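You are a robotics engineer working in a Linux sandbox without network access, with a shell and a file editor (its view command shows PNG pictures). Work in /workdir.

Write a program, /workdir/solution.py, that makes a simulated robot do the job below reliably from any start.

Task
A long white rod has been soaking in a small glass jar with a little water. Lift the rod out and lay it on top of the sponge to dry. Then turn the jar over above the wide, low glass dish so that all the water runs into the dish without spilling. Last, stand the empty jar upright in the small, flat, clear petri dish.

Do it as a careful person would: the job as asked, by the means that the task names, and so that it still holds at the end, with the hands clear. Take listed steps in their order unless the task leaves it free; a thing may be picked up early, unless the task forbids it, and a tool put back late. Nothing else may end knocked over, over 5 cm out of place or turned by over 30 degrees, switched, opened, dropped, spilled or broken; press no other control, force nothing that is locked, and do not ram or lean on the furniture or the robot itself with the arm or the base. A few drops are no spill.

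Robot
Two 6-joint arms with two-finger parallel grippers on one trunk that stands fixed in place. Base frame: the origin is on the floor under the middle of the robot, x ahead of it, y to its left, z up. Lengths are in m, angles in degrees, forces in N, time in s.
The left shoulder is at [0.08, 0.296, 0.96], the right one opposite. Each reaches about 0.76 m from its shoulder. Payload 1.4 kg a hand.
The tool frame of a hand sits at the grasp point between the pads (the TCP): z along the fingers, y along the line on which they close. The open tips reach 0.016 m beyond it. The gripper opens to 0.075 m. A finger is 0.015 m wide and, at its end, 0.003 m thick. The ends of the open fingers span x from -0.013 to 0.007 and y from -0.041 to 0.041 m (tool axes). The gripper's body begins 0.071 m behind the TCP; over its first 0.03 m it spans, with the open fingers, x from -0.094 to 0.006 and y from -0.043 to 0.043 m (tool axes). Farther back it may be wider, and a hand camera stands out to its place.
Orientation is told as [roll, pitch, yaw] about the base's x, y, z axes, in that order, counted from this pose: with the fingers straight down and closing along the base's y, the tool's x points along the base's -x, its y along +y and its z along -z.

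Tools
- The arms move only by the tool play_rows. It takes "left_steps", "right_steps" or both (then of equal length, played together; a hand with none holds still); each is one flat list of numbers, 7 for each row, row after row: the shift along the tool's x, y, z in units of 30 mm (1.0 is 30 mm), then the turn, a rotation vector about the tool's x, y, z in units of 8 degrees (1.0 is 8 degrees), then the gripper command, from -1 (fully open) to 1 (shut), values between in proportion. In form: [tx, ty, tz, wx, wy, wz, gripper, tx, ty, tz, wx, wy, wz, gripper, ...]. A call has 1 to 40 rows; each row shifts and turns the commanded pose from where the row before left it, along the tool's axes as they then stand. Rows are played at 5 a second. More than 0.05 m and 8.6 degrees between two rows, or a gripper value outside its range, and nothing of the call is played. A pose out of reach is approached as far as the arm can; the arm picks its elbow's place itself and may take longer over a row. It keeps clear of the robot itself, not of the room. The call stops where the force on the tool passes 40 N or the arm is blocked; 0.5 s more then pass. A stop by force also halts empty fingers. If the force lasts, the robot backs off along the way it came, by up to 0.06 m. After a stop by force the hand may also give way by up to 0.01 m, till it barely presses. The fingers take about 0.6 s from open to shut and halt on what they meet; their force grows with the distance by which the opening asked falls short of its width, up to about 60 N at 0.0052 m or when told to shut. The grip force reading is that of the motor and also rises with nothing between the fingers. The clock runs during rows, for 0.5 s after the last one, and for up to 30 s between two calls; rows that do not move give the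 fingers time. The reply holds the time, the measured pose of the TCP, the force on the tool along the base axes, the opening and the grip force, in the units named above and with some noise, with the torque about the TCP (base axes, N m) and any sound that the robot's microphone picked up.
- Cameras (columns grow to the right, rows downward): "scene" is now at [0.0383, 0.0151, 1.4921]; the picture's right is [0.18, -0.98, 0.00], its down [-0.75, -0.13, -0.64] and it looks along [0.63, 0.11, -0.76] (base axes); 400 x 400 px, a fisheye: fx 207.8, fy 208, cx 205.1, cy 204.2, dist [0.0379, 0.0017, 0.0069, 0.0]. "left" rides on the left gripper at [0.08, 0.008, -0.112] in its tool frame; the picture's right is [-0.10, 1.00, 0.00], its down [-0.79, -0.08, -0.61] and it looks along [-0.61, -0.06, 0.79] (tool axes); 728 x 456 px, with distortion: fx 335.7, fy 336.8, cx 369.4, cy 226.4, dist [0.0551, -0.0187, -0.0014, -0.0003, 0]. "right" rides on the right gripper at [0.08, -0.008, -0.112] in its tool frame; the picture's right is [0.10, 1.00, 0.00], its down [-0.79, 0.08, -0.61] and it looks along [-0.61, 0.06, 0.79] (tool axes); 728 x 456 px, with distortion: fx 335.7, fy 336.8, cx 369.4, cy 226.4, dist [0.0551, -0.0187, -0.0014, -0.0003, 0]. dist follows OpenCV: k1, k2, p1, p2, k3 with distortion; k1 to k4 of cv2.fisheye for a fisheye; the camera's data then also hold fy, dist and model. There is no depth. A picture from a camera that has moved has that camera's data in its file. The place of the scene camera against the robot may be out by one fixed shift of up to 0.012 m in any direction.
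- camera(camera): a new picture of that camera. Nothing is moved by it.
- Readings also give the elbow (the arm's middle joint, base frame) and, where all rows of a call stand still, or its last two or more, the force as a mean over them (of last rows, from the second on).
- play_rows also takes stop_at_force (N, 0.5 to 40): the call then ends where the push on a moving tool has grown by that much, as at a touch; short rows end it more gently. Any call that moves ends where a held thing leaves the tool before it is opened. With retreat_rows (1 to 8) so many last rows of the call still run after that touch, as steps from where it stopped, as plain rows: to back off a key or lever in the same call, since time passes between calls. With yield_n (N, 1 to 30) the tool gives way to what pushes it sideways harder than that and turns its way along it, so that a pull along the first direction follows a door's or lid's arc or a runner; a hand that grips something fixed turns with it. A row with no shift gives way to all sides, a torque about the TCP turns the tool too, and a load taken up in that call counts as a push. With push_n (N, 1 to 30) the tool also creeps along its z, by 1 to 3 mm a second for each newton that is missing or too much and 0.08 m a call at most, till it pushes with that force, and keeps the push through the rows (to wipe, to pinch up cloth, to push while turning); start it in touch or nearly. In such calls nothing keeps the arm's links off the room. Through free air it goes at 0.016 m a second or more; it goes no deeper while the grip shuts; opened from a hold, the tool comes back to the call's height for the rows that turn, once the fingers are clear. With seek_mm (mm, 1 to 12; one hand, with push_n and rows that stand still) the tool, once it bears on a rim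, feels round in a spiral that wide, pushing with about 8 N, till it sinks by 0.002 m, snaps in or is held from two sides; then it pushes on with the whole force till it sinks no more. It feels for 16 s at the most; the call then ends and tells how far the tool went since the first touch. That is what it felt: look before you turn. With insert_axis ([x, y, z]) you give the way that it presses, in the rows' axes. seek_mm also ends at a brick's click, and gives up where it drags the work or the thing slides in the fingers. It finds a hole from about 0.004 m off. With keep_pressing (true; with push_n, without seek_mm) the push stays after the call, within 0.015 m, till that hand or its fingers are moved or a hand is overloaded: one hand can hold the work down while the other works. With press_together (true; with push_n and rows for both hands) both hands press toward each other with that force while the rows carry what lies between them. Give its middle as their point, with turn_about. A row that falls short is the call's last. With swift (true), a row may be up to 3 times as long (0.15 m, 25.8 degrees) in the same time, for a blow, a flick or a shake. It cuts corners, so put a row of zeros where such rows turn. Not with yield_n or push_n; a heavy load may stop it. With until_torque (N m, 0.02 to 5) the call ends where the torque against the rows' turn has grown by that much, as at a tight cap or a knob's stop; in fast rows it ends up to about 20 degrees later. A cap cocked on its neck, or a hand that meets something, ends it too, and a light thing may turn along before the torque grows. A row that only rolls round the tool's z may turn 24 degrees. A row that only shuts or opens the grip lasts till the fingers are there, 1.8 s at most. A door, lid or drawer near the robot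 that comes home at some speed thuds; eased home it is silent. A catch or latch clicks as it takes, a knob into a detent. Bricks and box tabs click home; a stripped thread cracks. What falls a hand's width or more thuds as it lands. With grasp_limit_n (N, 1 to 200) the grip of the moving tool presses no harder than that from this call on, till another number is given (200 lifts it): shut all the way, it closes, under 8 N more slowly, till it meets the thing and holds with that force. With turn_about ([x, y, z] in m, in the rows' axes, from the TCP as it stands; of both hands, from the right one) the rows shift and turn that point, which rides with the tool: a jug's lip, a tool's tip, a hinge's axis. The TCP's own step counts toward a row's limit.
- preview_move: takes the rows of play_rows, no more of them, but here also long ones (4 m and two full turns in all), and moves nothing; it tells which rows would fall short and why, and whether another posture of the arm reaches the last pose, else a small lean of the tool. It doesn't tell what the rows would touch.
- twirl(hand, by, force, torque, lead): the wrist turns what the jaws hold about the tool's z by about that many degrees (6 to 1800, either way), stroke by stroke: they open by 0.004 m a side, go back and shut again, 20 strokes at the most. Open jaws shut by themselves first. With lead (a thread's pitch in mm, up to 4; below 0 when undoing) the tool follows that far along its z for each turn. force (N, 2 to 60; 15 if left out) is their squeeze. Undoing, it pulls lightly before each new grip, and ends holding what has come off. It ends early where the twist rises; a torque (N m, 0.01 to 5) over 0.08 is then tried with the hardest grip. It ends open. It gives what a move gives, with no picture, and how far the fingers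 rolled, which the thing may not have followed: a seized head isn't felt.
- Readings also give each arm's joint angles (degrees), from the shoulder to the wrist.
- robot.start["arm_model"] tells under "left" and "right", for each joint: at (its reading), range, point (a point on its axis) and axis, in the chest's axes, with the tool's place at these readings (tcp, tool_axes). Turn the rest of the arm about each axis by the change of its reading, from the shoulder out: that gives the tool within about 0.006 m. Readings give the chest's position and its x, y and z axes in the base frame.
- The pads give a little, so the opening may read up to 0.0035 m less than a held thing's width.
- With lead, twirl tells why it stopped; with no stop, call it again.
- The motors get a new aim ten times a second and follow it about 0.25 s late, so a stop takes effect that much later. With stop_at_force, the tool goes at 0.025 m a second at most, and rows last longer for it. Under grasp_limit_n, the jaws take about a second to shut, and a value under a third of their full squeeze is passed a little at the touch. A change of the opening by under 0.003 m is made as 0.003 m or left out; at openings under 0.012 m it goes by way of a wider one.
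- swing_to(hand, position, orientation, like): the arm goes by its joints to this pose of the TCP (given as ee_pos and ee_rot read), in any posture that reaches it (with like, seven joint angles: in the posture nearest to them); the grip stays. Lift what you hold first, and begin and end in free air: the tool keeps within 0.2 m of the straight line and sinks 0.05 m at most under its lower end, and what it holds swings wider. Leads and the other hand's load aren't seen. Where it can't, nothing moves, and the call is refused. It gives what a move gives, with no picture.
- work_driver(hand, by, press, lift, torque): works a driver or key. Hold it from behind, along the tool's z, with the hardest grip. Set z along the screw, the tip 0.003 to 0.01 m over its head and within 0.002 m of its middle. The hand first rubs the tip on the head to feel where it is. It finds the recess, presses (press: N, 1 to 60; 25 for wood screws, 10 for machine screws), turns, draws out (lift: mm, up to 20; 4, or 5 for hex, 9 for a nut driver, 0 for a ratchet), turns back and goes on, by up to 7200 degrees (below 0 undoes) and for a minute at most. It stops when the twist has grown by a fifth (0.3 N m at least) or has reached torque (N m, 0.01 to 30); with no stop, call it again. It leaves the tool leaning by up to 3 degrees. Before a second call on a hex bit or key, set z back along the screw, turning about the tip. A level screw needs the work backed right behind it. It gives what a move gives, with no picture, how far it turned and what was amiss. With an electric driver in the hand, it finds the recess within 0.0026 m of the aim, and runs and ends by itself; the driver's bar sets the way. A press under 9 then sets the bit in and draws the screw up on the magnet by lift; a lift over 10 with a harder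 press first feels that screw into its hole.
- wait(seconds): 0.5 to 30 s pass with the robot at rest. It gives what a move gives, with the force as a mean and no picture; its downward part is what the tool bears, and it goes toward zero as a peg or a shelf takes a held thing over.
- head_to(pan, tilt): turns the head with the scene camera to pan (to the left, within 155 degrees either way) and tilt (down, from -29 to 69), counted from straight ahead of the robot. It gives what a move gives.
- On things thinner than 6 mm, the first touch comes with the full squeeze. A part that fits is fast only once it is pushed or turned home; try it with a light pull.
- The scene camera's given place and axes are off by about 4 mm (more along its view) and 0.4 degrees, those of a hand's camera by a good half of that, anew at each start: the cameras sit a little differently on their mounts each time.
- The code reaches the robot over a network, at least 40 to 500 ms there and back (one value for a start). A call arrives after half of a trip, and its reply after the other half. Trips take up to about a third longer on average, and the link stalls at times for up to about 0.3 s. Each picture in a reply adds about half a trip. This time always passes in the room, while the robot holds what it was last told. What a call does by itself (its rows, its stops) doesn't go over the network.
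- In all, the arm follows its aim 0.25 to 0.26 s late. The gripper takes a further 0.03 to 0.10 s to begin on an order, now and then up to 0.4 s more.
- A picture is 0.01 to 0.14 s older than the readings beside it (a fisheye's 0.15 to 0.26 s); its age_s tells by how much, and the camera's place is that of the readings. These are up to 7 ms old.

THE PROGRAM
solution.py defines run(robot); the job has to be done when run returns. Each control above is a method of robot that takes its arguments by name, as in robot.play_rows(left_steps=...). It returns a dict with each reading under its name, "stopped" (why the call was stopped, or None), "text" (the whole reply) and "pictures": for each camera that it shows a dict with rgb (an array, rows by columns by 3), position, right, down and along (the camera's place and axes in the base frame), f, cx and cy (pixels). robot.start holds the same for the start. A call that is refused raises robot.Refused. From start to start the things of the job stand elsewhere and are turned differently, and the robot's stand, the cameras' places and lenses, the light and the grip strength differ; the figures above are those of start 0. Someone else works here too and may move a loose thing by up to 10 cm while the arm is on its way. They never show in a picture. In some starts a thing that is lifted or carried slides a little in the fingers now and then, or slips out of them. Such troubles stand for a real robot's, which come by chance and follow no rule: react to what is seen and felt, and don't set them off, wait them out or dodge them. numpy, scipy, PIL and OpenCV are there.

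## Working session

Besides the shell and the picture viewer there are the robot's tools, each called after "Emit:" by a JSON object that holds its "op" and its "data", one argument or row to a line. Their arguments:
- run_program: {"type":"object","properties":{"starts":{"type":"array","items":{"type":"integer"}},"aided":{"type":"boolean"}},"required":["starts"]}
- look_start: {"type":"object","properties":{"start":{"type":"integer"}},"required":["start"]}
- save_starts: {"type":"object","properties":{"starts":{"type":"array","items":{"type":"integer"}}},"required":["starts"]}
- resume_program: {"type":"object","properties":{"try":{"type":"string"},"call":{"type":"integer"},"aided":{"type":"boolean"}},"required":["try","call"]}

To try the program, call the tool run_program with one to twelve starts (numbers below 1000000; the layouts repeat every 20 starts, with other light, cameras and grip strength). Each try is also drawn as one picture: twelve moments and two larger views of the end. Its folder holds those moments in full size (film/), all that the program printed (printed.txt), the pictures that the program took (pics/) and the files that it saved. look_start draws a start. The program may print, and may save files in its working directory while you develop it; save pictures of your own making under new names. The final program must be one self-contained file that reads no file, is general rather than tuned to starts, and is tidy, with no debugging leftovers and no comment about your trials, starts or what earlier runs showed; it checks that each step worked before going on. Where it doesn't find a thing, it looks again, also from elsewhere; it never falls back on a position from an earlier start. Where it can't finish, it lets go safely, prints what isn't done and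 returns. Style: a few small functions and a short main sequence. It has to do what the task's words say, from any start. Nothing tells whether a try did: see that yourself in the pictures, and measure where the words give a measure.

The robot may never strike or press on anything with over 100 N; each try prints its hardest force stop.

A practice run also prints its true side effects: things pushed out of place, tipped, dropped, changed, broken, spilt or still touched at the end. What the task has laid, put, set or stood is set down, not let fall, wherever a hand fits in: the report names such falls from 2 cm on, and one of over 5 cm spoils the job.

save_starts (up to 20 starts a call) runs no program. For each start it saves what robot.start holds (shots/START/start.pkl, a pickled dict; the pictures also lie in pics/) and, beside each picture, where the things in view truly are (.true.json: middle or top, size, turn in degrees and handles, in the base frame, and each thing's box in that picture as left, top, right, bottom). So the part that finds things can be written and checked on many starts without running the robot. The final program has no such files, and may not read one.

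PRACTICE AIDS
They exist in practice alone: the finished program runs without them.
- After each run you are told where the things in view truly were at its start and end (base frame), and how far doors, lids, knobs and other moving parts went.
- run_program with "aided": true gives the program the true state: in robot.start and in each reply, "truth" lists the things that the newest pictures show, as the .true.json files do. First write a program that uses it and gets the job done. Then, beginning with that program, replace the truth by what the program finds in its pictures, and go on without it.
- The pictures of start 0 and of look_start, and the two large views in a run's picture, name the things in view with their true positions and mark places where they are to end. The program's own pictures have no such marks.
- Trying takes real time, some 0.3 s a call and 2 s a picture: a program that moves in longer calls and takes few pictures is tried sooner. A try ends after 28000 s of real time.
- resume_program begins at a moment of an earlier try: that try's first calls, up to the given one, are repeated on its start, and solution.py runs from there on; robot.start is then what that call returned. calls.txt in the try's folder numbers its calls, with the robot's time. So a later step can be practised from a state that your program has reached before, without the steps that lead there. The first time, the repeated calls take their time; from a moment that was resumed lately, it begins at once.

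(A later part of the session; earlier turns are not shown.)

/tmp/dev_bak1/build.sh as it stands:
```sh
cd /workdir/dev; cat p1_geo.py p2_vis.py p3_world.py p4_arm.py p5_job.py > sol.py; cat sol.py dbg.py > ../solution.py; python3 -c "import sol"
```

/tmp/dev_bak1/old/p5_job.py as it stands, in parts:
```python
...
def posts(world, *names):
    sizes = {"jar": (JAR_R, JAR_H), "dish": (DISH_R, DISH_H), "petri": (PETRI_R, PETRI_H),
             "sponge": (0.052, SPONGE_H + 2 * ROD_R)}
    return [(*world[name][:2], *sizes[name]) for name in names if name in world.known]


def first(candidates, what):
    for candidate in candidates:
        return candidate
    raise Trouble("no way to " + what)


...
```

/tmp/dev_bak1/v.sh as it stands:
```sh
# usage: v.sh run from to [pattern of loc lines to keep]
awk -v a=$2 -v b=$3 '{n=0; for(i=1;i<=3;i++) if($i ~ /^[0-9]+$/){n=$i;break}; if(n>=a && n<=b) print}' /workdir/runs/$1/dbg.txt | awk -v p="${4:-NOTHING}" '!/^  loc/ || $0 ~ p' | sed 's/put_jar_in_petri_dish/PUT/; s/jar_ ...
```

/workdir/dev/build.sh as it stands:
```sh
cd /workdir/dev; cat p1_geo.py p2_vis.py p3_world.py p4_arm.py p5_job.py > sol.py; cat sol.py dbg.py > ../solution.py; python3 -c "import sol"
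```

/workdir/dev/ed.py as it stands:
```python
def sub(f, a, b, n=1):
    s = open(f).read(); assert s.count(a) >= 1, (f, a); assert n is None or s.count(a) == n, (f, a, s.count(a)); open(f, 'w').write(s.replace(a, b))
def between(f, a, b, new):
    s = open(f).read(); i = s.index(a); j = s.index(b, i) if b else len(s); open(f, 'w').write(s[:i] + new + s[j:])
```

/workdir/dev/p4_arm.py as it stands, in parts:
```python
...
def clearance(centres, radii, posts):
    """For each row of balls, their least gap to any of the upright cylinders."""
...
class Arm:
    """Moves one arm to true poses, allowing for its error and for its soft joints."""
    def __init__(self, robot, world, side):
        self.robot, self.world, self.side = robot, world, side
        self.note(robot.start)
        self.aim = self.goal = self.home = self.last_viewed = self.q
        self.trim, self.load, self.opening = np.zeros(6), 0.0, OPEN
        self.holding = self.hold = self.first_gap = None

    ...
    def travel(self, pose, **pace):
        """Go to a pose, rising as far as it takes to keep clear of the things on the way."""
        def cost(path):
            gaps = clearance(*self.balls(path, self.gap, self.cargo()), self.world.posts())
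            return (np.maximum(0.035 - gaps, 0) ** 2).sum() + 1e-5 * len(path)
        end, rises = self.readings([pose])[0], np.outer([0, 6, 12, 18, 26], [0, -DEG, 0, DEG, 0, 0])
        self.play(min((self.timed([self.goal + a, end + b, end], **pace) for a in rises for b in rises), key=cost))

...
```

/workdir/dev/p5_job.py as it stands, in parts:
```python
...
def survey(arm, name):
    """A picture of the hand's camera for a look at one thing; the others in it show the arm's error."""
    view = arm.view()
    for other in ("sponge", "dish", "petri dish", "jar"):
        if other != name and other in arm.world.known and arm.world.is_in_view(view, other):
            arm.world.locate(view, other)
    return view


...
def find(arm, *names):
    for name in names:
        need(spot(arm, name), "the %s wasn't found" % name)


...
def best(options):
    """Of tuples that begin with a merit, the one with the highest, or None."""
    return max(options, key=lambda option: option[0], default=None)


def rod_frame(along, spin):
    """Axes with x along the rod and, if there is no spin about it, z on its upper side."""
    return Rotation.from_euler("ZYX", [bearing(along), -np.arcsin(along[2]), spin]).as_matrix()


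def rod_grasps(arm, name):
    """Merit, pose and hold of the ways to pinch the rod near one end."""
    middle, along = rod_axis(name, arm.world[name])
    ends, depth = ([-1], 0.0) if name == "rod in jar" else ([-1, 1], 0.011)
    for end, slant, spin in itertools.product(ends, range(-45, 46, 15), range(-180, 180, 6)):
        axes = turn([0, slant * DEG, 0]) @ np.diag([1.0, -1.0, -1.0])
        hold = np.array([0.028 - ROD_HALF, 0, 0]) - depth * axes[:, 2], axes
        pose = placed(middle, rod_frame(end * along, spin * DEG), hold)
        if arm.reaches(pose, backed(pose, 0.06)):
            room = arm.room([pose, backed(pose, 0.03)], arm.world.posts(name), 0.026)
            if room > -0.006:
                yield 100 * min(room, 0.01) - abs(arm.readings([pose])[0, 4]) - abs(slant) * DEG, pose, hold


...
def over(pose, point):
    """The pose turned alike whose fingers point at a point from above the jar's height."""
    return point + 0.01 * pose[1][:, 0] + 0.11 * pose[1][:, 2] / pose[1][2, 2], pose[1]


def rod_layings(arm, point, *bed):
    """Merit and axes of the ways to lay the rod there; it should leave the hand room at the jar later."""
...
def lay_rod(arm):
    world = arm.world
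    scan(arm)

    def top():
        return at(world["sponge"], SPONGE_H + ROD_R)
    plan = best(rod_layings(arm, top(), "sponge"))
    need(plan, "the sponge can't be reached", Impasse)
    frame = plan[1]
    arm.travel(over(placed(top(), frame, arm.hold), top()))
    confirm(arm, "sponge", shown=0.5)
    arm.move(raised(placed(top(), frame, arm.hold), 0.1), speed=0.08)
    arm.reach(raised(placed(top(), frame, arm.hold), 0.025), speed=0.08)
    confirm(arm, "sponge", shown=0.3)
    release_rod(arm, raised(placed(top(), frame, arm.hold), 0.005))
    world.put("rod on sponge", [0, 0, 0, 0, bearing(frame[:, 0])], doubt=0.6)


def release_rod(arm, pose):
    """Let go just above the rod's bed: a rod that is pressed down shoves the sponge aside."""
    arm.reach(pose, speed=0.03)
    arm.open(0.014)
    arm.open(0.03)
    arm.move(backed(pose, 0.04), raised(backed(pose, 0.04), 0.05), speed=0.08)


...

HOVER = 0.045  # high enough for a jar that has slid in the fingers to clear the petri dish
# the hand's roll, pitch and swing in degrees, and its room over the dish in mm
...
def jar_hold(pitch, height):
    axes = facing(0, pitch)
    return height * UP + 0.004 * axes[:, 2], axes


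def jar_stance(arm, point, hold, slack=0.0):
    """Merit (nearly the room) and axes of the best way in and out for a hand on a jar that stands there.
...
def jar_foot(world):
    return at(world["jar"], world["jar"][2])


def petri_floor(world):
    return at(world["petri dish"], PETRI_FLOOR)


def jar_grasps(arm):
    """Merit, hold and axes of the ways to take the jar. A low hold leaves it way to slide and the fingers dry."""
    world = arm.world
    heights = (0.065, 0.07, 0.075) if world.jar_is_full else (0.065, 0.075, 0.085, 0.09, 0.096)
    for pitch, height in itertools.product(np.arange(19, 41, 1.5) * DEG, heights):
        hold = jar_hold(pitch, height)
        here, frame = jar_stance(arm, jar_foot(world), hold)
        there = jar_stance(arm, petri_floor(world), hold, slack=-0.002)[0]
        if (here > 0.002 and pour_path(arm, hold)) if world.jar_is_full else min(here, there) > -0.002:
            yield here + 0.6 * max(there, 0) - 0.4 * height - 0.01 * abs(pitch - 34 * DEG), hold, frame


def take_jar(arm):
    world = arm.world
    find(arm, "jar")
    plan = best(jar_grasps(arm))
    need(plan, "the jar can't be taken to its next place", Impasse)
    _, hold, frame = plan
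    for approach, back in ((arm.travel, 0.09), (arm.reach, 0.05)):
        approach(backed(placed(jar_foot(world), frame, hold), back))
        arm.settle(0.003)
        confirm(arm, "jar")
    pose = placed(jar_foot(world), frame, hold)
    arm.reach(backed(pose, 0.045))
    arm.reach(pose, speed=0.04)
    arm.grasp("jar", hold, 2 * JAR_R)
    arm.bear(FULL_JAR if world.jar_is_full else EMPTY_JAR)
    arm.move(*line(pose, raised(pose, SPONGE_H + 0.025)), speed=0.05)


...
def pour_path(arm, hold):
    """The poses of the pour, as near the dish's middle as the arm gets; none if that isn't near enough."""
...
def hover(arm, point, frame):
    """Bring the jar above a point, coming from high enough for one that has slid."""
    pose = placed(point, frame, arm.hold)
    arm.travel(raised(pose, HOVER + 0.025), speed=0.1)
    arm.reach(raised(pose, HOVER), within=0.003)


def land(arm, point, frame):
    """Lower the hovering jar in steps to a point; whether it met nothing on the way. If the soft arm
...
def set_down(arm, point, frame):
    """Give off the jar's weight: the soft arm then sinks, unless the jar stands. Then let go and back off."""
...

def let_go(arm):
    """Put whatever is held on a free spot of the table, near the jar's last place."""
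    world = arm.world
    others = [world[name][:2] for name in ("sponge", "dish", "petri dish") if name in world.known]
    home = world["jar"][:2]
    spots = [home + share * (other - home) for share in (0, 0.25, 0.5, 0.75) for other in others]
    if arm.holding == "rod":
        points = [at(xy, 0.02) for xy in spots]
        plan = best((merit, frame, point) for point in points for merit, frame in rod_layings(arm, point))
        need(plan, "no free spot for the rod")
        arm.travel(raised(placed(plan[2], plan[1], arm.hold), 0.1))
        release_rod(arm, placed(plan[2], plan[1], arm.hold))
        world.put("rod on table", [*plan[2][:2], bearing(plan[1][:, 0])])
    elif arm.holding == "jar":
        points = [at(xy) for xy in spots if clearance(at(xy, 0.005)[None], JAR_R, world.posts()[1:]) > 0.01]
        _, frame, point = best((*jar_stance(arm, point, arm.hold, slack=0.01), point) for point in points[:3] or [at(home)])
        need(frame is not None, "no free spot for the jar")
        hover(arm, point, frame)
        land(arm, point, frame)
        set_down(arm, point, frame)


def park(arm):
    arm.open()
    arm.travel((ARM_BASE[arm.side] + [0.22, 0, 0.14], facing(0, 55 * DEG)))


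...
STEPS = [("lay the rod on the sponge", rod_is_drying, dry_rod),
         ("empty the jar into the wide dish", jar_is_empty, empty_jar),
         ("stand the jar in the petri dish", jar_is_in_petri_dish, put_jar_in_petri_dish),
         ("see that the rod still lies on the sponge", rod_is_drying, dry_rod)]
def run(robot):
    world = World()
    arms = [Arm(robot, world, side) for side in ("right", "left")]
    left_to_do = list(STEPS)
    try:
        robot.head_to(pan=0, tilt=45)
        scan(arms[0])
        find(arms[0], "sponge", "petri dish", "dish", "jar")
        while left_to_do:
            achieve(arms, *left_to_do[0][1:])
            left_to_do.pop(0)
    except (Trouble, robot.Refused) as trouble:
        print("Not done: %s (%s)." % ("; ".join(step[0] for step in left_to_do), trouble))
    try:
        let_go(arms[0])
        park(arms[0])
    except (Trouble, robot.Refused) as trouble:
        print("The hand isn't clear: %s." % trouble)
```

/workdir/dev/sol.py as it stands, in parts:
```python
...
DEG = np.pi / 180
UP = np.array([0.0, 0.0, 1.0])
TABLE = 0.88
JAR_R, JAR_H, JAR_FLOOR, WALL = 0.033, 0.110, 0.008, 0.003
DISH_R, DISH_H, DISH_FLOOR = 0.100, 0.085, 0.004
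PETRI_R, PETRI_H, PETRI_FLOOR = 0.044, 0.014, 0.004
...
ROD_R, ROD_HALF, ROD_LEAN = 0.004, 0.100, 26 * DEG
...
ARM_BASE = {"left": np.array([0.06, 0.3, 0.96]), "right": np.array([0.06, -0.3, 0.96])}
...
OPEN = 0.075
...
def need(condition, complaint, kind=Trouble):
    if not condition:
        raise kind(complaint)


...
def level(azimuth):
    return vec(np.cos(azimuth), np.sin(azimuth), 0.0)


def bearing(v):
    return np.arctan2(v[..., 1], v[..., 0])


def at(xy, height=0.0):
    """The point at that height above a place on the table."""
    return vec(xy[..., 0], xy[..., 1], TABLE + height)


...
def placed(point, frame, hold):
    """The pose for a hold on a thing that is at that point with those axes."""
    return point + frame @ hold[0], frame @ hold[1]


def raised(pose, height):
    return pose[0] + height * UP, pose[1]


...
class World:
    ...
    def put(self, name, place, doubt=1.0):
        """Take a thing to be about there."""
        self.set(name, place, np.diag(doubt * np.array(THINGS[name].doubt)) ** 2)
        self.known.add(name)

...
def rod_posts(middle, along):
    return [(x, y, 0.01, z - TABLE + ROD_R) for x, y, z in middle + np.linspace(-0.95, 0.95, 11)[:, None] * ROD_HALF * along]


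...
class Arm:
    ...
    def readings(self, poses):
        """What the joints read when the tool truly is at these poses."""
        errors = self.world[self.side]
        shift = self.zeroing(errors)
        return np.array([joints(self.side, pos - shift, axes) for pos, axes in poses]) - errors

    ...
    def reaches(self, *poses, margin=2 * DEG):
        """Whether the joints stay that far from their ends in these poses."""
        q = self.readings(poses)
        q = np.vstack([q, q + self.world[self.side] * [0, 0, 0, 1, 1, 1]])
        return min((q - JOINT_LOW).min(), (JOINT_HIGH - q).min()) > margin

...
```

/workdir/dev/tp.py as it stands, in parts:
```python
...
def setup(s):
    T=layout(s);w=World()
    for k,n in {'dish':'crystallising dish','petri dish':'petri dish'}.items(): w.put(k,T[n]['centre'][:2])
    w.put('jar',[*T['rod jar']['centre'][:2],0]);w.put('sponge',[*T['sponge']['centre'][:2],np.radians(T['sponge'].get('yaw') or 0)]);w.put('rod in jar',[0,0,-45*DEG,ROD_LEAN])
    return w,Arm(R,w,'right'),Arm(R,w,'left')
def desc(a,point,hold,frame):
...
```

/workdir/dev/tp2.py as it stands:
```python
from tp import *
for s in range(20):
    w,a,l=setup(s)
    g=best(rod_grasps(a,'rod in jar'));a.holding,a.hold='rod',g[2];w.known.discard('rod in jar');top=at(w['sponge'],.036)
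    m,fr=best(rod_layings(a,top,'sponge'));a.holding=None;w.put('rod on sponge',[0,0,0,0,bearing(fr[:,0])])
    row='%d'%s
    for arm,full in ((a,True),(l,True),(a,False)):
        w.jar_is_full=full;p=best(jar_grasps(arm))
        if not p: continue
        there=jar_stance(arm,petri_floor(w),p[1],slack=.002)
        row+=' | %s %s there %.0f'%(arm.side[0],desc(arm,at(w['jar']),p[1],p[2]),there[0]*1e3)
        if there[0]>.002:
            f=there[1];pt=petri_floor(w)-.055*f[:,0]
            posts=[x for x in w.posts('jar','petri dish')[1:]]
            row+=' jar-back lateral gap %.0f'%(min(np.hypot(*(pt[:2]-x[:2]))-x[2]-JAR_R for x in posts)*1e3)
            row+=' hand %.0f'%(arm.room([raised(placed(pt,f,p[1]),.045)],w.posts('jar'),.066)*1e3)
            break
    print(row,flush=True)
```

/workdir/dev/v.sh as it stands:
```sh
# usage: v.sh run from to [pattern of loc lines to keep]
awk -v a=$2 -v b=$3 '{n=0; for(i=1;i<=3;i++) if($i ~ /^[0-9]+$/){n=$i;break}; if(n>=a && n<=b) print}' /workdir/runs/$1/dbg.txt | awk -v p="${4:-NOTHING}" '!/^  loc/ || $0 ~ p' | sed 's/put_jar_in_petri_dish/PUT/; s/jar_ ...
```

```bash
cd /workdir/dev; python3 - <<'E'
from ed import *
f='p5_job.py'
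between(f,'def jar_grasps(arm):','    _, hold, frame = plan','''def jar_grasps(arm, foot, only_to_shift=False):
    """Merit, hold and axes of the ways to take the jar from there for its next step.
    A low hold leaves it way to slide and the fingers dry."""
    world = arm.world
    heights = (0.065, 0.07, 0.075) if world.jar_is_full else (0.065, 0.075, 0.085, 0.09, 0.096)
    for pitch, height in itertools.product(np.arange(19, 41, 1.5) * DEG, heights):
        hold = jar_hold(pitch, height)
        here, frame = jar_stance(arm, foot, hold)
        if here > (0.002 if world.jar_is_full else -0.002):
            there = jar_stance(arm, petri_floor(world), hold, slack=-0.002)[0]
            if only_to_shift or (pour_path(arm, hold) if world.jar_is_full else there > -0.002):
                yield here + 0.6 * max(there, 0) - 0.4 * height - 0.01 * abs(pitch - 34 * DEG), hold, frame


def is_handy(arm, foot):
    """Whether either arm could take the jar from there for its next step."""
    return any(jar_grasps(arm, foot)) or any(jar_grasps(arm.other, foot))


def take_jar(arm):
    world = arm.world
    find(arm, "jar")
    plan = best(jar_grasps(arm, jar_foot(world), only_to_shift=not is_handy(arm, jar_foot(world))))
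    need(plan, "the jar can't be taken to its next place", Impasse)
''')
between(f,'def let_go(arm):','def park(arm):','''def free_spots(world):
    """Points of the table between the jar's last place and the other things, the nearest first."""
    home = world["jar"][:2]
    others = [world[name][:2] for name in ("sponge", "petri dish", "dish") if name in world.known]
    spots = [home] + [home + share * (other - home) for share in (0.2, 0.35, 0.5, 0.65) for other in others]
    return [at(xy) for xy in spots if clearance(at(xy, 0.005)[None], JAR_R, world.posts("jar")[1:]) > 0.01] or [at(home)]


def put_rod_by(arm):
    points = [point + 0.02 * UP for point in free_spots(arm.world)]
    plan = best((merit, frame, point) for point in points for merit, frame in rod_layings(arm, point))
    need(plan, "there is no free spot for the rod")
    _, frame, point = plan
    arm.travel(raised(placed(point, frame, arm.hold), 0.1))
    release_rod(arm, placed(point, frame, arm.hold))
    arm.world.put("rod on table", [*point[:2], bearing(frame[:, 0])])


def put_jar_by(arm):
    plans = [(*jar_stance(arm, point, arm.hold, slack=0.01), point) for point in free_spots(arm.world)]
    _, frame, point = next((plan for plan in plans if plan[0] > -0.003 and is_handy(arm, plan[2])), best(plans))
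    need(frame is not None, "there is no free spot for the jar")
    hover(arm, point, frame)
    land(arm, point, frame)
    set_down(arm, point, frame)


def let_go(arm):
    """Put whatever is held on a free spot of the table."""
    if arm.holding:
        {"rod": put_rod_by, "jar": put_jar_by}[arm.holding](arm)


''')
sub(f,'''    left_to_do = list(STEPS)
''','''    arms[0].other, arms[1].other = arms[1], arms[0]
    left_to_do = list(STEPS)
''')
sub('p4_arm.py','self.holding = self.hold = self.first_gap = None','self.holding = self.hold = self.first_gap = self.other = None')
sub('tp.py',"return w,Arm(R,w,'right'),Arm(R,w,'left')","a,b=Arm(R,w,'right'),Arm(R,w,'left');a.other,b.other=b,a;return w,a,b")
sub('tp.py',"jar_grasps(arm)","jar_grasps(arm,at(w['jar']))")
sub('tp2.py',"jar_grasps(arm)","jar_grasps(arm,at(w['jar']))")
E
sh build.sh; cat > tp3.py <<'E'
"""feasibility of the plan when one thing is moved by up to 10 cm"""
from tp import *
import sys
rng=np.random.default_rng(int(sys.argv[1]))
def overlap(w,name):
    r={'jar':JAR_R,'dish':DISH_R,'petri dish':PETRI_R,'sponge':.05}[name]
    return clearance(at(w[name],.005)[None],r,[p for p in w.posts(name,'rod in jar','rod on sponge')[1:]])<.015
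for it in range(int(sys.argv[2])):
    s=rng.integers(20);t=time.time()
    while 1:
        w,a,l=setup(s);name=rng.choice(['jar','dish','petri dish','sponge']);d=rng.uniform(.04,.1)*level(rng.uniform(0,7))[:2]
        v=w[name];v[:2]+=d;w[name]=v
        if not overlap(w,name):break
    row='%d %s %s R%.2f L%.2f'%(s,name,v[:2].round(2),*[np.hypot(*(v[:2]-ARM_BASE[k][:2])) for k in('right','left')])
    ok=False
    for arm in (a,l):
        g=best(rod_grasps(arm,'rod in jar'))
        if not g: continue
        arm.holding,arm.hold='rod',g[2];w.known.discard('rod in jar');top=at(w['sponge'],.036)
        p=best(rod_layings(arm,top,'sponge'));arm.holding=None
        if p: ok=True;break
        w.known.add('rod in jar');row+=' [lay fails %s]'%arm.side
    if not ok: print(row,'ROD FAIL',flush=True);continue
    w.put('rod on sponge',[0,0,0,0,bearing(p[1][:,0])]);foot=at(w['jar']);bad=False
    for full in (True,False):
        w.jar_is_full=full
        if is_handy(a,foot): continue
        row+=' relay(%s)'%('full' if full else 'empty');done=False
        for arm in (a,l):
            p=best(jar_grasps(arm,foot,True))
            if not p: continue
            arm.hold=p[1]
            for pt in free_spots(w):
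                if jar_stance(arm,pt,arm.hold,slack=.01)[0]>-.003 and is_handy(a,pt): foot=pt;done=True;break
            if done: w['jar']=*foot[:2],0;break
        if not done: row+=' FAIL';break
    print(row,'%.0fs'%(time.time()-t),flush=True)
E
(python3 tp3.py 1 60 > /tmp/t1.txt &  python3 tp3.py 2 60 > /tmp/t2.txt; wait) ; cat /tmp/t1.txt /tmp/t2.txt | grep -E "relay|FAIL|fails"; cat /tmp/t1.txt /tmp/t2.txt | wc -l
```

```text
2 petri dish [ 0.79 -0.11] R0.76 L0.84 relay(empty) FAIL 19s
2 petri dish [ 0.79 -0.04] R0.77 L0.80 relay(empty) FAIL 20s
7 dish [0.52 0.1 ] R0.61 L0.50 relay(full) FAIL 3s
13 jar [0.57 0.02] R0.60 L0.58 relay(full) FAIL 4s
3 jar [ 0.71 -0.05] R0.69 L0.74 relay(full) 13s
11 jar [0.72 0.03] R0.73 L0.71 relay(empty) 5s
1 jar [0.72 0.02] R0.74 L0.72 relay(full) FAIL 2s
120
```

```bash
cd /workdir/dev; python3 - <<'E'
from ed import *
f='p5_job.py'
between(f,'''    world = arm.world
    heights = (0.065, 0.07, 0.075) if''','def is_handy','''    world = arm.world
    pours = world.jar_is_full and not only_to_shift
    pitches = [*np.arange(19, 41, 1.5)] + ([] if pours else [46, 52, 60])
    for pitch, height in itertools.product(np.radians(pitches), (0.065, 0.07, 0.075) if pours else HOLD_HEIGHTS):
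        hold = jar_hold(pitch, height)
        here, frame = jar_stance(arm, foot, hold)
        if here > (0.002 if pours else -0.002):
            there = jar_stance(arm, petri_floor(world), hold, slack=-0.002)[0]
            if only_to_shift or (pour_path(arm, hold) if pours else there > -0.002):
                yield here + 0.6 * max(there, 0) - 0.4 * height - 0.01 * abs(pitch - 34 * DEG), hold, frame


''')
sub(f,"HOVER = 0.045","HOLD_HEIGHTS = (0.065, 0.075, 0.085, 0.09, 0.096)\nHOVER = 0.045")
E
sh build.sh; (python3 tp3.py 1 90 > /tmp/t1.txt &  python3 tp3.py 2 90 > /tmp/t2.txt; wait) ; cat /tmp/t1.txt /tmp/t2.txt | grep -E "relay|FAIL|fails"; cat /tmp/t1.txt /tmp/t2.txt | wc -l
```

```text
2 petri dish [ 0.79 -0.11] R0.76 L0.84 relay(empty) FAIL 21s
2 petri dish [ 0.79 -0.04] R0.77 L0.80 relay(empty) FAIL 23s
7 dish [0.52 0.1 ] R0.61 L0.50 relay(full) 7s
13 jar [0.57 0.02] R0.60 L0.58 relay(full) 7s
8 dish [0.58 0.08] R0.64 L0.56 [lay fails right] ROD FAIL
18 jar [0.72 0.02] R0.73 L0.72 relay(full) 4s
3 jar [ 0.71 -0.05] R0.69 L0.74 relay(full) 14s
11 jar [0.72 0.03] R0.73 L0.71 relay(empty) 6s
1 jar [0.72 0.02] R0.74 L0.72 relay(full) 4s
10 sponge [0.52 0.01] R0.56 L0.54 [lay fails right] [lay fails left] ROD FAIL
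3 dish [0.64 0.17] R0.74 L0.59 relay(full) FAIL 7s
180
```

```bash
cd /workdir/dev; python3 - <<'E'
from ed import *
f='p5_job.py'
between(f,'''    posts = world.posts(*bed) + [(*world["petri dish"], PETRI_R, JAR_H)]''','def lay_rod','''    table, *posts = world.posts(*bed)
    for azimuth in np.arange(0, 360, 10) * DEG:
        rod = rod_posts(point, level(azimuth))
        free = clearance(at(np.array(rod), point[2] - TABLE), ROD_R, posts + [(*world["petri dish"], PETRI_R, JAR_H)])
        merit = 60 * min(arm.room(later, rod, OPEN), 0.025) + 0.3 * abs(np.cos(azimuth - world["sponge"][2]))
        for spin in np.arange(-45, 46, 5) * DEG:
            frame = rod_frame(level(azimuth), spin)
            pose = placed(point, frame, arm.hold)
            if pose[1][2, 2] < -0.55 and arm.reaches(pose, over(pose, point)):
                room = min(free, arm.room([pose], posts, 0.03), arm.room([pose], [table], 0.03) + 0.02)
                if room > 0.005:
                    yield merit + 100 * min(room, 0.025) - abs(spin) - 0.5 * abs(arm.readings([pose])[0, 4]), frame


''')
E
sh build.sh; cat > tp4.py <<'E'
from tp import *
for s,name,xy in ((8,'dish',(.58,.08)),(10,'sponge',(.52,.01)),(3,'dish',(.64,.17))):
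    w,a,l=setup(s);v=w[name];v[:2]=xy;w[name]=v
    print(s,{k:w[k].round(2).tolist() for k in('jar','dish','sponge','petri dish')})
    g=best(rod_grasps(a,'rod in jar'));a.holding,a.hold='rod',g[2];w.known.discard('rod in jar');top=at(w['sponge'],.036)
    print('  rod',np.degrees(a.readings([g[1]])[0]).round(),g[2][1].round(2).tolist())
    L=list(rod_layings(a,top,'sponge'));print('  ',len(L),sorted({round(np.degrees(bearing(f[:,0]))) for m,f in L}))
    post=w.posts('sponge')[1:]+[(*w['petri dish'],PETRI_R,JAR_H)]
    print('  free',[(az,int(1000*clearance(at(np.array(rod_posts(top,level(az*DEG))),.036),ROD_R,post))) for az in range(0,180,10)])
    a.holding=None
    if L:
        w.put('rod on sponge',[0,0,0,0,bearing(best(L)[1][:,0])])
        for arm in a,l: print('  ',arm.side,len(list(jar_grasps(arm,at(w['jar']),True))),[p for p in (19,25,31,37,40) if pour_path(arm,jar_hold(p*DEG,.07))])
E
python3 tp4.py
```

```text
8 {'jar': [0.67, -0.05, 0.0], 'dish': [0.58, 0.08], 'sponge': [0.58, -0.1, 0.0], 'petri dish': [0.63, -0.25]}
  rod [17. 42. 65. -6.  1. 23.] [[1.0, 0.0, 0.0], [0.0, -1.0, 0.0], [0.0, 0.0, -1.0]]
   6 [130, 140]
  free [(0, 12), (10, -4), (20, -19), (30, -23), (40, -10), (50, 5), (60, -3), (70, -15), (80, -23), (90, -25), (100, -22), (110, -13), (120, 0), (130, 14), (140, 30), (150, 47), (160, 41), (170, 28)]
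   right 35 [19, 25, 31, 37, 40]
   left 0 [19, 25, 31, 37, 40]
10 {'jar': [0.64, -0.01, 0.0], 'dish': [0.6, 0.18], 'sponge': [0.52, 0.01, 0.0], 'petri dish': [0.57, -0.09]}
  rod [ 20.  36.  77. -15.   3.  23.] [[1.0, 0.0, 0.0], [0.0, -1.0, 0.0], [0.0, 0.0, -1.0]]
   0 []
  free [(0, -5), (10, 9), (20, 25), (30, 18), (40, 5), (50, -4), (60, -8), (70, -8), (80, -2), (90, -1), (100, -18), (110, -32), (120, -34), (130, -20), (140, -3), (150, 4), (160, -8), (170, -13)]
3 {'jar': [0.67, 0.02, 0.0], 'dish': [0.64, 0.17], 'sponge': [0.58, -0.05, 0.0], 'petri dish': [0.63, -0.18]}
  rod [22. 49. 55. -6.  1. 24.] [[1.0, 0.0, 0.0], [0.0, -1.0, 0.0], [0.0, 0.0, -1.0]]
   14 [-90, -50, -40, 130, 140]
  free [(0, 32), (10, 15), (20, 0), (30, -14), (40, -19), (50, -9), (60, 5), (70, 21), (80, 20), (90, 6), (100, -4), (110, -7), (120, -2), (130, 10), (140, 25), (150, 41), (160, 57), (170, 46)]
   right 6 [19, 25, 31, 37, 40]
   left 28 [19, 25, 31, 37, 40]
```

Emit:
{"op": "run_program", "data": {
  "starts": [22,8,9,10,11,12,13,14,15,16,18,19],
  "aided": true
}}

```text
start 22: the program ran to its end; ended at 388 s after 140 calls; force stops 0; side effects: none; picture: runs/039_start22/film.png
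truly, at the start (base frame, m): white stirring rod middle [0.651, -0.029, 0.98], turned -45.0 degrees; sponge middle [0.583, -0.146, 0.896]; rod jar middle [0.636, -0.014, 0.935], turned -45.0 degrees; crystallising dish middle [0.583, 0.156, 0.922], turned -42.0 degrees; petri dish middle [0.728, -0.108, 0.887], turned 132.0 degrees; lab wipes box middle [0.545, 0.468, 1.051], turned -56.0 degrees; masking tape roll middle [0.771, -0.255, 0.904], turned -45.0 degrees
truly, at the end (base frame, m): white stirring rod middle [0.583, -0.152, 0.916], turned 30.0 degrees; sponge middle [0.583, -0.146, 0.896]; rod jar middle [0.732, -0.112, 0.939], turned -41.0 degrees; crystallising dish middle [0.583, 0.156, 0.922], turned -42.0 degrees; petri dish middle [0.733, -0.107, 0.887], turned 132.0 degrees; lab wipes box middle [0.545, 0.468, 1.051], turned -56.0 degrees

start 8: the program ran to its end; ended at 278 s after 105 calls; force stops 0; side effects: none; picture: runs/039_start8/film.png
truly, at the start (base frame, m): white stirring rod middle [0.686, -0.064, 0.98], turned -45.0 degrees; sponge middle [0.576, -0.098, 0.896]; rod jar middle [0.672, -0.049, 0.935], turned -45.0 degrees; crystallising dish middle [0.63, 0.125, 0.922], turned 48.0 degrees; petri dish middle [0.634, -0.247, 0.887], turned -110.0 degrees; lab wipes box middle [0.581, 0.433, 1.051], turned -56.0 degrees; masking tape roll middle [0.806, -0.29, 0.904], turned -45.0 degrees
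truly, at the end (base frame, m): white stirring rod middle [0.576, -0.092, 0.916], turned -177.0 degrees; sponge middle [0.576, -0.098, 0.896]; rod jar middle [0.627, -0.249, 0.939], turned -62.0 degrees; crystallising dish middle [0.63, 0.125, 0.922], turned 47.0 degrees; petri dish middle [0.632, -0.247, 0.887], turned -110.0 degrees; lab wipes box middle [0.581, 0.433, 1.051], turned -56.0 degrees

start 9: the program ran to its end; ended at 298 s after 98 calls; force stops 0; side effects: none; picture: runs/039_start9/film.png
truly, at the start (base frame, m): white stirring rod middle [0.651, -0.029, 0.98], turned -45.0 degrees; sponge middle [0.499, -0.022, 0.896]; rod jar middle [0.636, -0.014, 0.935], turned -45.0 degrees; crystallising dish middle [0.562, 0.18, 0.922], turned -45.0 degrees; petri dish middle [0.552, -0.19, 0.887], turned 123.0 degrees; lab wipes box middle [0.545, 0.468, 1.051], turned -56.0 degrees; masking tape roll middle [0.771, -0.255, 0.904], turned -45.0 degrees
truly, at the end (base frame, m): white stirring rod middle [0.501, -0.026, 0.916], turned 50.0 degrees; sponge middle [0.499, -0.022, 0.896]; rod jar middle [0.547, -0.191, 0.939], turned -64.0 degrees; crystallising dish middle [0.562, 0.18, 0.922], turned -45.0 degrees; petri dish middle [0.552, -0.19, 0.887], turned 123.0 degrees; lab wipes box middle [0.545, 0.468, 1.051], turned -56.0 degrees

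start 10: the program ran to its end; ended at 302 s after 108 calls; force stops 0; side effects: none; picture: runs/039_start10/film.png
truly, at the start (base frame, m): white stirring rod middle [0.651, -0.029, 0.98], turned -45.0 degrees; sponge middle [0.479, 0.039, 0.896]; rod jar middle [0.636, -0.014, 0.935], turned -45.0 degrees; crystallising dish middle [0.605, 0.185, 0.922], turned 124.0 degrees; petri dish middle [0.566, -0.086, 0.887], turned 60.0 degrees; lab wipes box middle [0.545, 0.468, 1.051], turned -56.0 degrees; masking tape roll middle [0.771, -0.255, 0.904], turned -45.0 degrees
truly, at the end (base frame, m): white stirring rod middle [0.48, 0.035, 0.916], turned 50.0 degrees; sponge middle [0.479, 0.039, 0.896]; rod jar middle [0.572, -0.089, 0.939], turned -53.0 degrees; crystallising dish middle [0.605, 0.185, 0.922], turned 124.0 degrees; petri dish middle [0.57, -0.09, 0.887], turned 60.0 degrees; lab wipes box middle [0.545, 0.468, 1.051], turned -56.0 degrees
trouble at 54 the jar can't be taken to its next place

start 11: the program ran to its end; ended at 859 s after 328 calls; force stops 0; side effects: rod jar broken; picture: runs/039_start11/film.png
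truly, at the start (base frame, m): white stirring rod middle [0.651, -0.029, 0.98], turned -45.0 degrees; sponge middle [0.483, -0.002, 0.896]; rod jar middle [0.636, -0.014, 0.935], turned -45.0 degrees; crystallising dish middle [0.592, 0.175, 0.922], turned -39.0 degrees; petri dish middle [0.589, -0.235, 0.887], turned 117.0 degrees; lab wipes box middle [0.545, 0.468, 1.051], turned -56.0 degrees; masking tape roll middle [0.771, -0.255, 0.904], turned -45.0 degrees
truly, at the end (base frame, m): white stirring rod middle [0.488, -0.006, 0.916], turned 59.0 degrees; sponge middle [0.483, -0.002, 0.896]; crystallising dish middle [0.592, 0.174, 0.922], turned -39.0 degrees; petri dish middle [0.626, -0.234, 0.887], turned 117.0 degrees; lab wipes box middle [0.545, 0.468, 1.051], turned -56.0 degrees
truly, parts that move: yellow spray bottle trigger turns from 0 (shut) to 20 (open) degrees: -0 at the start, -0 to -0 on the way, -0 at the end
trouble at 141 the jar wasn't found
trouble at 171 the jar wasn't found
trouble at 198 the jar wasn't found
trouble at 228 the jar wasn't found
trouble at 255 the jar wasn't found
trouble at 276 the jar wasn't found
trouble at 306 the jar wasn't found
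trouble at 327 the jar wasn't found
trouble at 327 the jar wasn't found
Not done: stand the jar in the petri dish; see that the rod still lies on the sponge (the jar wasn't found).

start 12: the program ran to its end; ended at 278 s after 102 calls; force stops 0; side effects: none; picture: runs/039_start12/film.png
truly, at the start (base frame, m): white stirring rod middle [0.651, -0.029, 0.98], turned -45.0 degrees; sponge middle [0.515, -0.071, 0.896]; rod jar middle [0.636, -0.014, 0.935], turned -45.0 degrees; crystallising dish middle [0.562, 0.18, 0.922], turned -45.0 degrees; petri dish middle [0.591, -0.236, 0.887], turned 128.0 degrees; lab wipes box middle [0.545, 0.468, 1.051], turned -56.0 degrees; masking tape roll middle [0.771, -0.255, 0.904], turned -45.0 degrees
truly, at the end (base frame, m): white stirring rod middle [0.516, -0.069, 0.916], turned -167.0 degrees; sponge middle [0.515, -0.072, 0.896]; rod jar middle [0.593, -0.236, 0.943], turned -66.0 degrees; crystallising dish middle [0.562, 0.18, 0.922], turned -45.0 degrees; petri dish middle [0.595, -0.235, 0.887], turned 128.0 degrees; lab wipes box middle [0.545, 0.468, 1.051], turned -56.0 degrees
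truly, parts that move: grey spray bottle trigger turns from 0 (shut) to 20 (open) degrees: -0 at the start, -0 to -0 on the way, -0 at the end

start 13: the program ran to its end; ended at 260 s after 95 calls; force stops 0; side effects: none; picture: runs/039_start13/film.png
truly, at the start (base frame, m): white stirring rod middle [0.616, -0.064, 0.98], turned -45.0 degrees; sponge middle [0.474, -0.082, 0.896]; rod jar middle [0.601, -0.049, 0.935], turned -45.0 degrees; crystallising dish middle [0.5, 0.161, 0.922], turned 141.0 degrees; petri dish middle [0.605, -0.195, 0.887], turned 139.0 degrees; lab wipes box middle [0.51, 0.433, 1.051], turned -56.0 degrees; masking tape roll middle [0.736, -0.29, 0.904], turned -45.0 degrees
truly, at the end (base frame, m): white stirring rod middle [0.473, -0.083, 0.916], turned 50.0 degrees; sponge middle [0.474, -0.082, 0.896]; rod jar middle [0.606, -0.197, 0.939], turned -60.0 degrees; crystallising dish middle [0.5, 0.161, 0.922], turned 141.0 degrees; petri dish middle [0.605, -0.195, 0.887], turned 139.0 degrees; lab wipes box middle [0.51, 0.433, 1.051], turned -56.0 degrees
truly, parts that move: grey spray bottle trigger turns from 0 (shut) to 20 (open) degrees: -0 at the start, -0 to -0 on the way, -0 at the end

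start 14: the program ran to its end; ended at 949 s after 317 calls; force stops 0; side effects: rod jar broken; picture: runs/039_start14/film.png
truly, at the start (base frame, m): white stirring rod middle [0.651, -0.029, 0.98], turned -45.0 degrees; sponge middle [0.501, 0.026, 0.896]; rod jar middle [0.636, -0.014, 0.935], turned -45.0 degrees; crystallising dish middle [0.593, 0.185, 0.922], turned 134.0 degrees; petri dish middle [0.555, -0.17, 0.887], turned 35.0 degrees; lab wipes box middle [0.545, 0.468, 1.051], turned -56.0 degrees; masking tape roll middle [0.771, -0.255, 0.904], turned -45.0 degrees
truly, at the end (base frame, m): white stirring rod middle [0.503, 0.025, 0.916], turned 39.0 degrees; sponge middle [0.501, 0.026, 0.896]; rod jar middle [24.762, -15.966, -59.949], turned -87.0 degrees; crystallising dish middle [0.592, 0.184, 0.922], turned 134.0 degrees; petri dish middle [0.598, -0.163, 0.887], turned 32.0 degrees; lab wipes box middle [0.545, 0.468, 1.051], turned -56.0 degrees
truly, parts that move: yellow spray bottle trigger turns from 0 (shut) to 20 (open) degrees: -0 at the start, -0 to -0 on the way, -0 at the end
trouble at 151 the jar wasn't found
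trouble at 172 the jar wasn't found
trouble at 193 the jar wasn't found
trouble at 214 the jar wasn't found
trouble at 235 the jar wasn't found
trouble at 262 the jar wasn't found
trouble at 289 the jar wasn't found
trouble at 316 the jar wasn't found
trouble at 316 the jar wasn't found
Not done: stand the jar in the petri dish; see that the rod still lies on the sponge (the jar wasn't found).

start 15: the program ran to its end; ended at 308 s after 105 calls; force stops 0; side effects: none; picture: runs/039_start15/film.png
truly, at the start (base frame, m): white stirring rod middle [0.616, 0.007, 0.98], turned -45.0 degrees; sponge middle [0.453, 0.075, 0.896]; rod jar middle [0.601, 0.021, 0.935], turned -45.0 degrees; crystallising dish middle [0.562, 0.2, 0.922], turned 132.0 degrees; petri dish middle [0.531, -0.111, 0.887], turned -46.0 degrees; lab wipes box middle [0.51, 0.504, 1.051], turned -56.0 degrees; masking tape roll middle [0.736, -0.22, 0.904], turned -45.0 degrees; yellow spray bottle middle [0.679, -0.607, 1.06], turned -10.0 degrees
truly, at the end (base frame, m): white stirring rod middle [0.446, 0.081, 0.916], turned -149.0 degrees; sponge middle [0.453, 0.075, 0.896]; rod jar middle [0.529, -0.111, 0.939], turned -54.0 degrees; crystallising dish middle [0.562, 0.2, 0.922], turned 132.0 degrees; petri dish middle [0.528, -0.112, 0.887], turned -47.0 degrees; lab wipes box middle [0.51, 0.504, 1.051], turned -56.0 degrees

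start 16: the program ran to its end; ended at 266 s after 103 calls; force stops 0; side effects: none; picture: runs/039_start16/film.png
truly, at the start (base frame, m): white stirring rod middle [0.651, -0.099, 0.98], turned -45.0 degrees; sponge middle [0.52, -0.113, 0.896]; rod jar middle [0.636, -0.085, 0.935], turned -45.0 degrees; crystallising dish middle [0.586, 0.086, 0.922], turned 141.0 degrees; petri dish middle [0.552, -0.296, 0.887], turned -39.0 degrees; lab wipes box middle [0.545, 0.398, 1.051], turned -56.0 degrees; masking tape roll middle [0.771, -0.326, 0.904], turned -45.0 degrees; grey spray bottle middle [0.607, 0.573, 1.035], turned -55.0 degrees
truly, at the end (base frame, m): white stirring rod middle [0.522, -0.117, 0.916], turned 40.0 degrees; sponge middle [0.52, -0.113, 0.896]; rod jar middle [0.548, -0.297, 0.939], turned -65.0 degrees; crystallising dish middle [0.586, 0.086, 0.922], turned 141.0 degrees; petri dish middle [0.553, -0.296, 0.887], turned -39.0 degrees; lab wipes box middle [0.545, 0.398, 1.051], turned -56.0 degrees; grey spray bottle middle [0.607, 0.573, 1.035], turned -55.0 degrees

start 18: the program ran to its end; ended at 309 s after 116 calls; force stops 0; side effects: none; picture: runs/039_start18/film.png
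truly, at the start (base frame, m): white stirring rod middle [0.651, -0.029, 0.98], turned -45.0 degrees; sponge middle [0.514, 0.015, 0.896]; rod jar middle [0.636, -0.014, 0.935], turned -45.0 degrees; crystallising dish middle [0.595, 0.19, 0.922], turned 137.0 degrees; petri dish middle [0.561, -0.171, 0.887], turned 51.0 degrees; lab wipes box middle [0.545, 0.468, 1.051], turned -56.0 degrees; masking tape roll middle [0.771, -0.255, 0.904], turned -45.0 degrees
truly, at the end (base frame, m): white stirring rod middle [0.518, 0.012, 0.916], turned 40.0 degrees; sponge middle [0.514, 0.012, 0.896]; rod jar middle [0.562, -0.171, 0.939], turned -57.0 degrees; crystallising dish middle [0.595, 0.19, 0.922], turned 137.0 degrees; petri dish middle [0.565, -0.17, 0.887], turned 51.0 degrees; lab wipes box middle [0.545, 0.468, 1.051], turned -56.0 degrees

start 19: the program ran to its end; ended at 293 s after 94 calls; force stops 0; side effects: none; picture: runs/039_start19/film.png
truly, at the start (base frame, m): white stirring rod middle [0.616, -0.064, 0.98], turned -45.0 degrees; sponge middle [0.453, -0.042, 0.896]; rod jar middle [0.601, -0.049, 0.935], turned -45.0 degrees; crystallising dish middle [0.552, 0.122, 0.922], turned 51.0 degrees; petri dish middle [0.534, -0.19, 0.887], turned -135.0 degrees; lab wipes box middle [0.51, 0.433, 1.051], turned -56.0 degrees; masking tape roll middle [0.736, -0.29, 0.904], turned -45.0 degrees
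truly, at the end (base frame, m): white stirring rod middle [0.451, -0.046, 0.916], turned 50.0 degrees; sponge middle [0.453, -0.042, 0.896]; rod jar middle [0.531, -0.191, 0.939], turned -56.0 degrees; crystallising dish middle [0.552, 0.122, 0.922], turned 50.0 degrees; petri dish middle [0.534, -0.19, 0.887], turned -135.0 degrees; lab wipes box middle [0.51, 0.433, 1.051], turned -56.0 degrees
```

```bash
cd /workdir/dev; sh v.sh 039_start11 68 104 "right petri" | cut -c1-150; echo; sh v.sh 039_start14 70 110 "right petri" | cut -c1-150
```

```text
 ~ 69 rod jar [0.684, 0.134, 1.062] tilt 99
 ~ 70 rod jar [0.64, 0.162, 1.177] tilt 135
 ~ 72 rod jar [0.546, 0.112, 1.022] tilt 4
== 73 202.0 PUT>stand_jar>find>spot><genexpr>
 ~ 73 rod jar [0.361, -0.262, 1.063] tilt 20
 loc 75 right petri dish OK [0.71, 0.7] [ 0.59 -0.24] [ 1. -5.]
== 76 207.3 PUT>stand_jar>hover
 ~ 76 rod jar [0.53, -0.243, 0.961] tilt 2
 ~ 77 rod jar [0.539, -0.242, 0.949] tilt 0
 ~ 77 tri dish [0.595, -0.234, 0.887] tilt 0
 settle 77 4 left [ 5.1 1.2 11.4] q [ 7. 9. 107. 5. -1. 1.]
== 82 223.0 PUT>stand_jar
 loc 82 right petri dish OK [0.49] [ 0.59 -0.24] [-5. -6.]
== 83 223.0 PUT>stand_jar>land>land
 gauge 83 [0.46] None hold [ 3.4 -0.4 66.1] pitch 32.9 roll 0.2 jar at [ 0.546 -0.244 0.99 ] tilt 0.7
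 ~ 84 rod jar [0.589, -0.238, 0.948] tilt 2
 ~ 84 tri dish [0.647, -0.23, 0.887] tilt 0
 ~ 86 rod jar [0.591, -0.238, 0.948] tilt 3
 ~ 88 tri dish [0.649, -0.23, 0.887] tilt 0
 settle 84 4 left [ 6.2 0.2 12.9] q [ 7. 19. 96. 4. -1. 1.]
 ~ 89 rod jar [0.596, -0.237, 0.948] tilt 4
 ~ 89 tri dish [0.654, -0.229, 0.887] tilt 0
 lower 82 False [[9.1, 0.6, 19.4]] hold z 115.5
== 90 235.9 PUT>stand_jar
 ~ 90 rod jar [0.57, -0.241, 0.951] tilt 4
 ~ 90 tri dish [0.625, -0.234, 0.887] tilt 0
 ~ 91 rod jar [0.575, -0.24, 0.956] tilt 3
 ~ 92 rod jar [0.578, -0.24, 0.959] tilt 3
 ~ 93 rod jar [0.582, -0.24, 0.963] tilt 2
 ~ 94 rod jar [0.581, -0.24, 0.968] tilt 1
 settle 90 4 left [-0.5 -0.4 -3.2] q [ 7. 19. 89. 14. -1. 1.]
== 95 245.2 PUT>stand_jar>hover
 ~ 95 rod jar [0.531, -0.246, 1.014] tilt 1
 ~ 96 rod jar [0.532, -0.245, 0.99] tilt 1
 settle 96 0 left [-0.6 0.4 -1.4] q [ 7. 7. 99. 16. -1. 1.]
== 97 251.5 PUT>stand_jar
== 98 251.5 PUT>stand_jar>land>land
 gauge 98 [0.44] None hold [ 3.1 -0.7 115.5] pitch 32.4 roll 0.3 jar at [ 0.539 -0.245 0.983] tilt 0.8
 ~ 99 rod jar [0.581, -0.24, 0.983] tilt 0
 settle 99 0 left [-1.3 0.2 -0.6] q [ 7. 18. 88. 16. -1. 1.]
 ~ 100 rod jar [0.582, -0.24, 0.979] tilt 0
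 ~ 101 rod jar [0.582, -0.24, 0.974] tilt 0
 ~ 102 rod jar [0.581, -0.24, 0.966] tilt 0
 ~ 103 rod jar [0.582, -0.24, 0.96] tilt 0
 ~ 104 rod jar [0.582, -0.24, 0.951] tilt 0
 lower 97 True [[-0.9, 0.1, 3.1], [-0.7, -0.1, 4.4], [-1.2, 0.3, 4.1], [-0.9, 0.1, 5.1], [-0.5, -0.4, 3.4]] hold z 115.5

 ~ 71 rod jar [0.693, 0.147, 1.056] tilt 98
 ~ 72 rod jar [0.649, 0.174, 1.179] tilt 133
 ~ 74 rod jar [0.546, 0.121, 1.02] tilt 1
== 75 225.5 PUT>stand_jar>find>spot><genexpr>
 ~ 75 rod jar [0.334, -0.228, 1.056] tilt 22
 loc 77 right petri dish OK [0.59, 0.57] [ 0.556 -0.173] [ 1. -3.]
== 78 230.8 PUT>stand_jar>hover
 ~ 78 rod jar [0.498, -0.185, 0.951] tilt 4
 ~ 79 rod jar [0.514, -0.181, 0.949] tilt 1
 ~ 79 tri dish [0.568, -0.167, 0.887] tilt 0
 settle 79 4 left [ 9. 3.4 19. ] q [ 15. 2. 114. 1. 1. -1.]
== 84 249.6 PUT>stand_jar
== 85 249.6 PUT>stand_jar>land>land
 gauge 85 [0.52] None hold [ 4.4 0.6 66.4] pitch 32.0 roll -0.7 jar at [ 0.517 -0.182 0.999] tilt 2.3
 ~ 86 rod jar [0.568, -0.169, 0.948] tilt 4
 ~ 86 tri dish [0.625, -0.155, 0.887] tilt 0
 ~ 89 rod jar [0.57, -0.169, 0.948] tilt 4
 ~ 90 tri dish [0.627, -0.154, 0.887] tilt 0
 settle 86 4 left [11.9 2.5 21.8] q [ 15. 12. 105. -4. 0. -1.]
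 ~ 91 rod jar [0.573, -0.167, 0.947] tilt 5
 ~ 91 tri dish [0.631, -0.153, 0.887] tilt 0
 lower 84 False [[15.0, -0.8, 27.1]] hold z 123.5
== 92 265.0 PUT>stand_jar
 ~ 92 rod jar [0.545, -0.175, 0.95] tilt 4
 ~ 92 tri dish [0.596, -0.164, 0.887] tilt 0
 ~ 93 rod jar [0.542, -0.175, 0.951] tilt 5
 ~ 93 tri dish [0.594, -0.165, 0.887] tilt 0
 ~ 94 rod jar [0.545, -0.174, 0.956] tilt 4
 ~ 95 rod jar [0.549, -0.172, 0.96] tilt 3
 settle 92 4 left [-0.2 -0.3 -8.4] q [15. 12. 97. 11. 1. -1.]
== 97 275.7 PUT>stand_jar>hover
 ~ 97 rod jar [0.499, -0.185, 1.008] tilt 3
 ~ 98 rod jar [0.5, -0.185, 0.982] tilt 3
 ~ 99 rod jar [0.5, -0.185, 0.984] tilt 2
 ~ 100 rod jar [0.502, -0.185, 0.987] tilt 2
 settle 98 2 left [-0.5 -0.4 -2.2] q [ 15. 0. 105. 14. 1. -1.]
== 101 285.4 PUT>stand_jar
== 102 285.4 PUT>stand_jar>land>land
 gauge 102 [0.55] None hold [ 4.9 0.7 123.5] pitch 31.5 roll -1.1 jar at [ 0.505 -0.185 0.982] tilt 1.0
 ~ 103 rod jar [0.552, -0.173, 0.981] tilt 1
 settle 103 0 left [-0.7 -0.5 0.5] q [15. 11. 95. 13. 0. -1.]
 ~ 104 rod jar [0.551, -0.173, 0.977] tilt 1
 ~ 105 rod jar [0.552, -0.173, 0.97] tilt 1
 ~ 106 rod jar [0.552, -0.173, 0.965] tilt 1
 ~ 107 rod jar [0.552, -0.172, 0.958] tilt 1
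 ~ 108 rod jar [0.554, -0.172, 0.949] tilt 1
 lower 101 True [[-1.0, 0.3, 2.0], [-0.6, -0.0, 2.9], [-0.4, 0.3, 4.8], [-0.1, 0.7, 4.7], [1.7, -0.2, 3.3]] hold z 123.5
== 109 303.7 PUT>stand_jar>set_down
 ~ 109 tri dish [0.597, -0.164, 0.887] tilt 0
 ~ 110 rod jar [0.556, -0.171, 0.949] tilt 0
```

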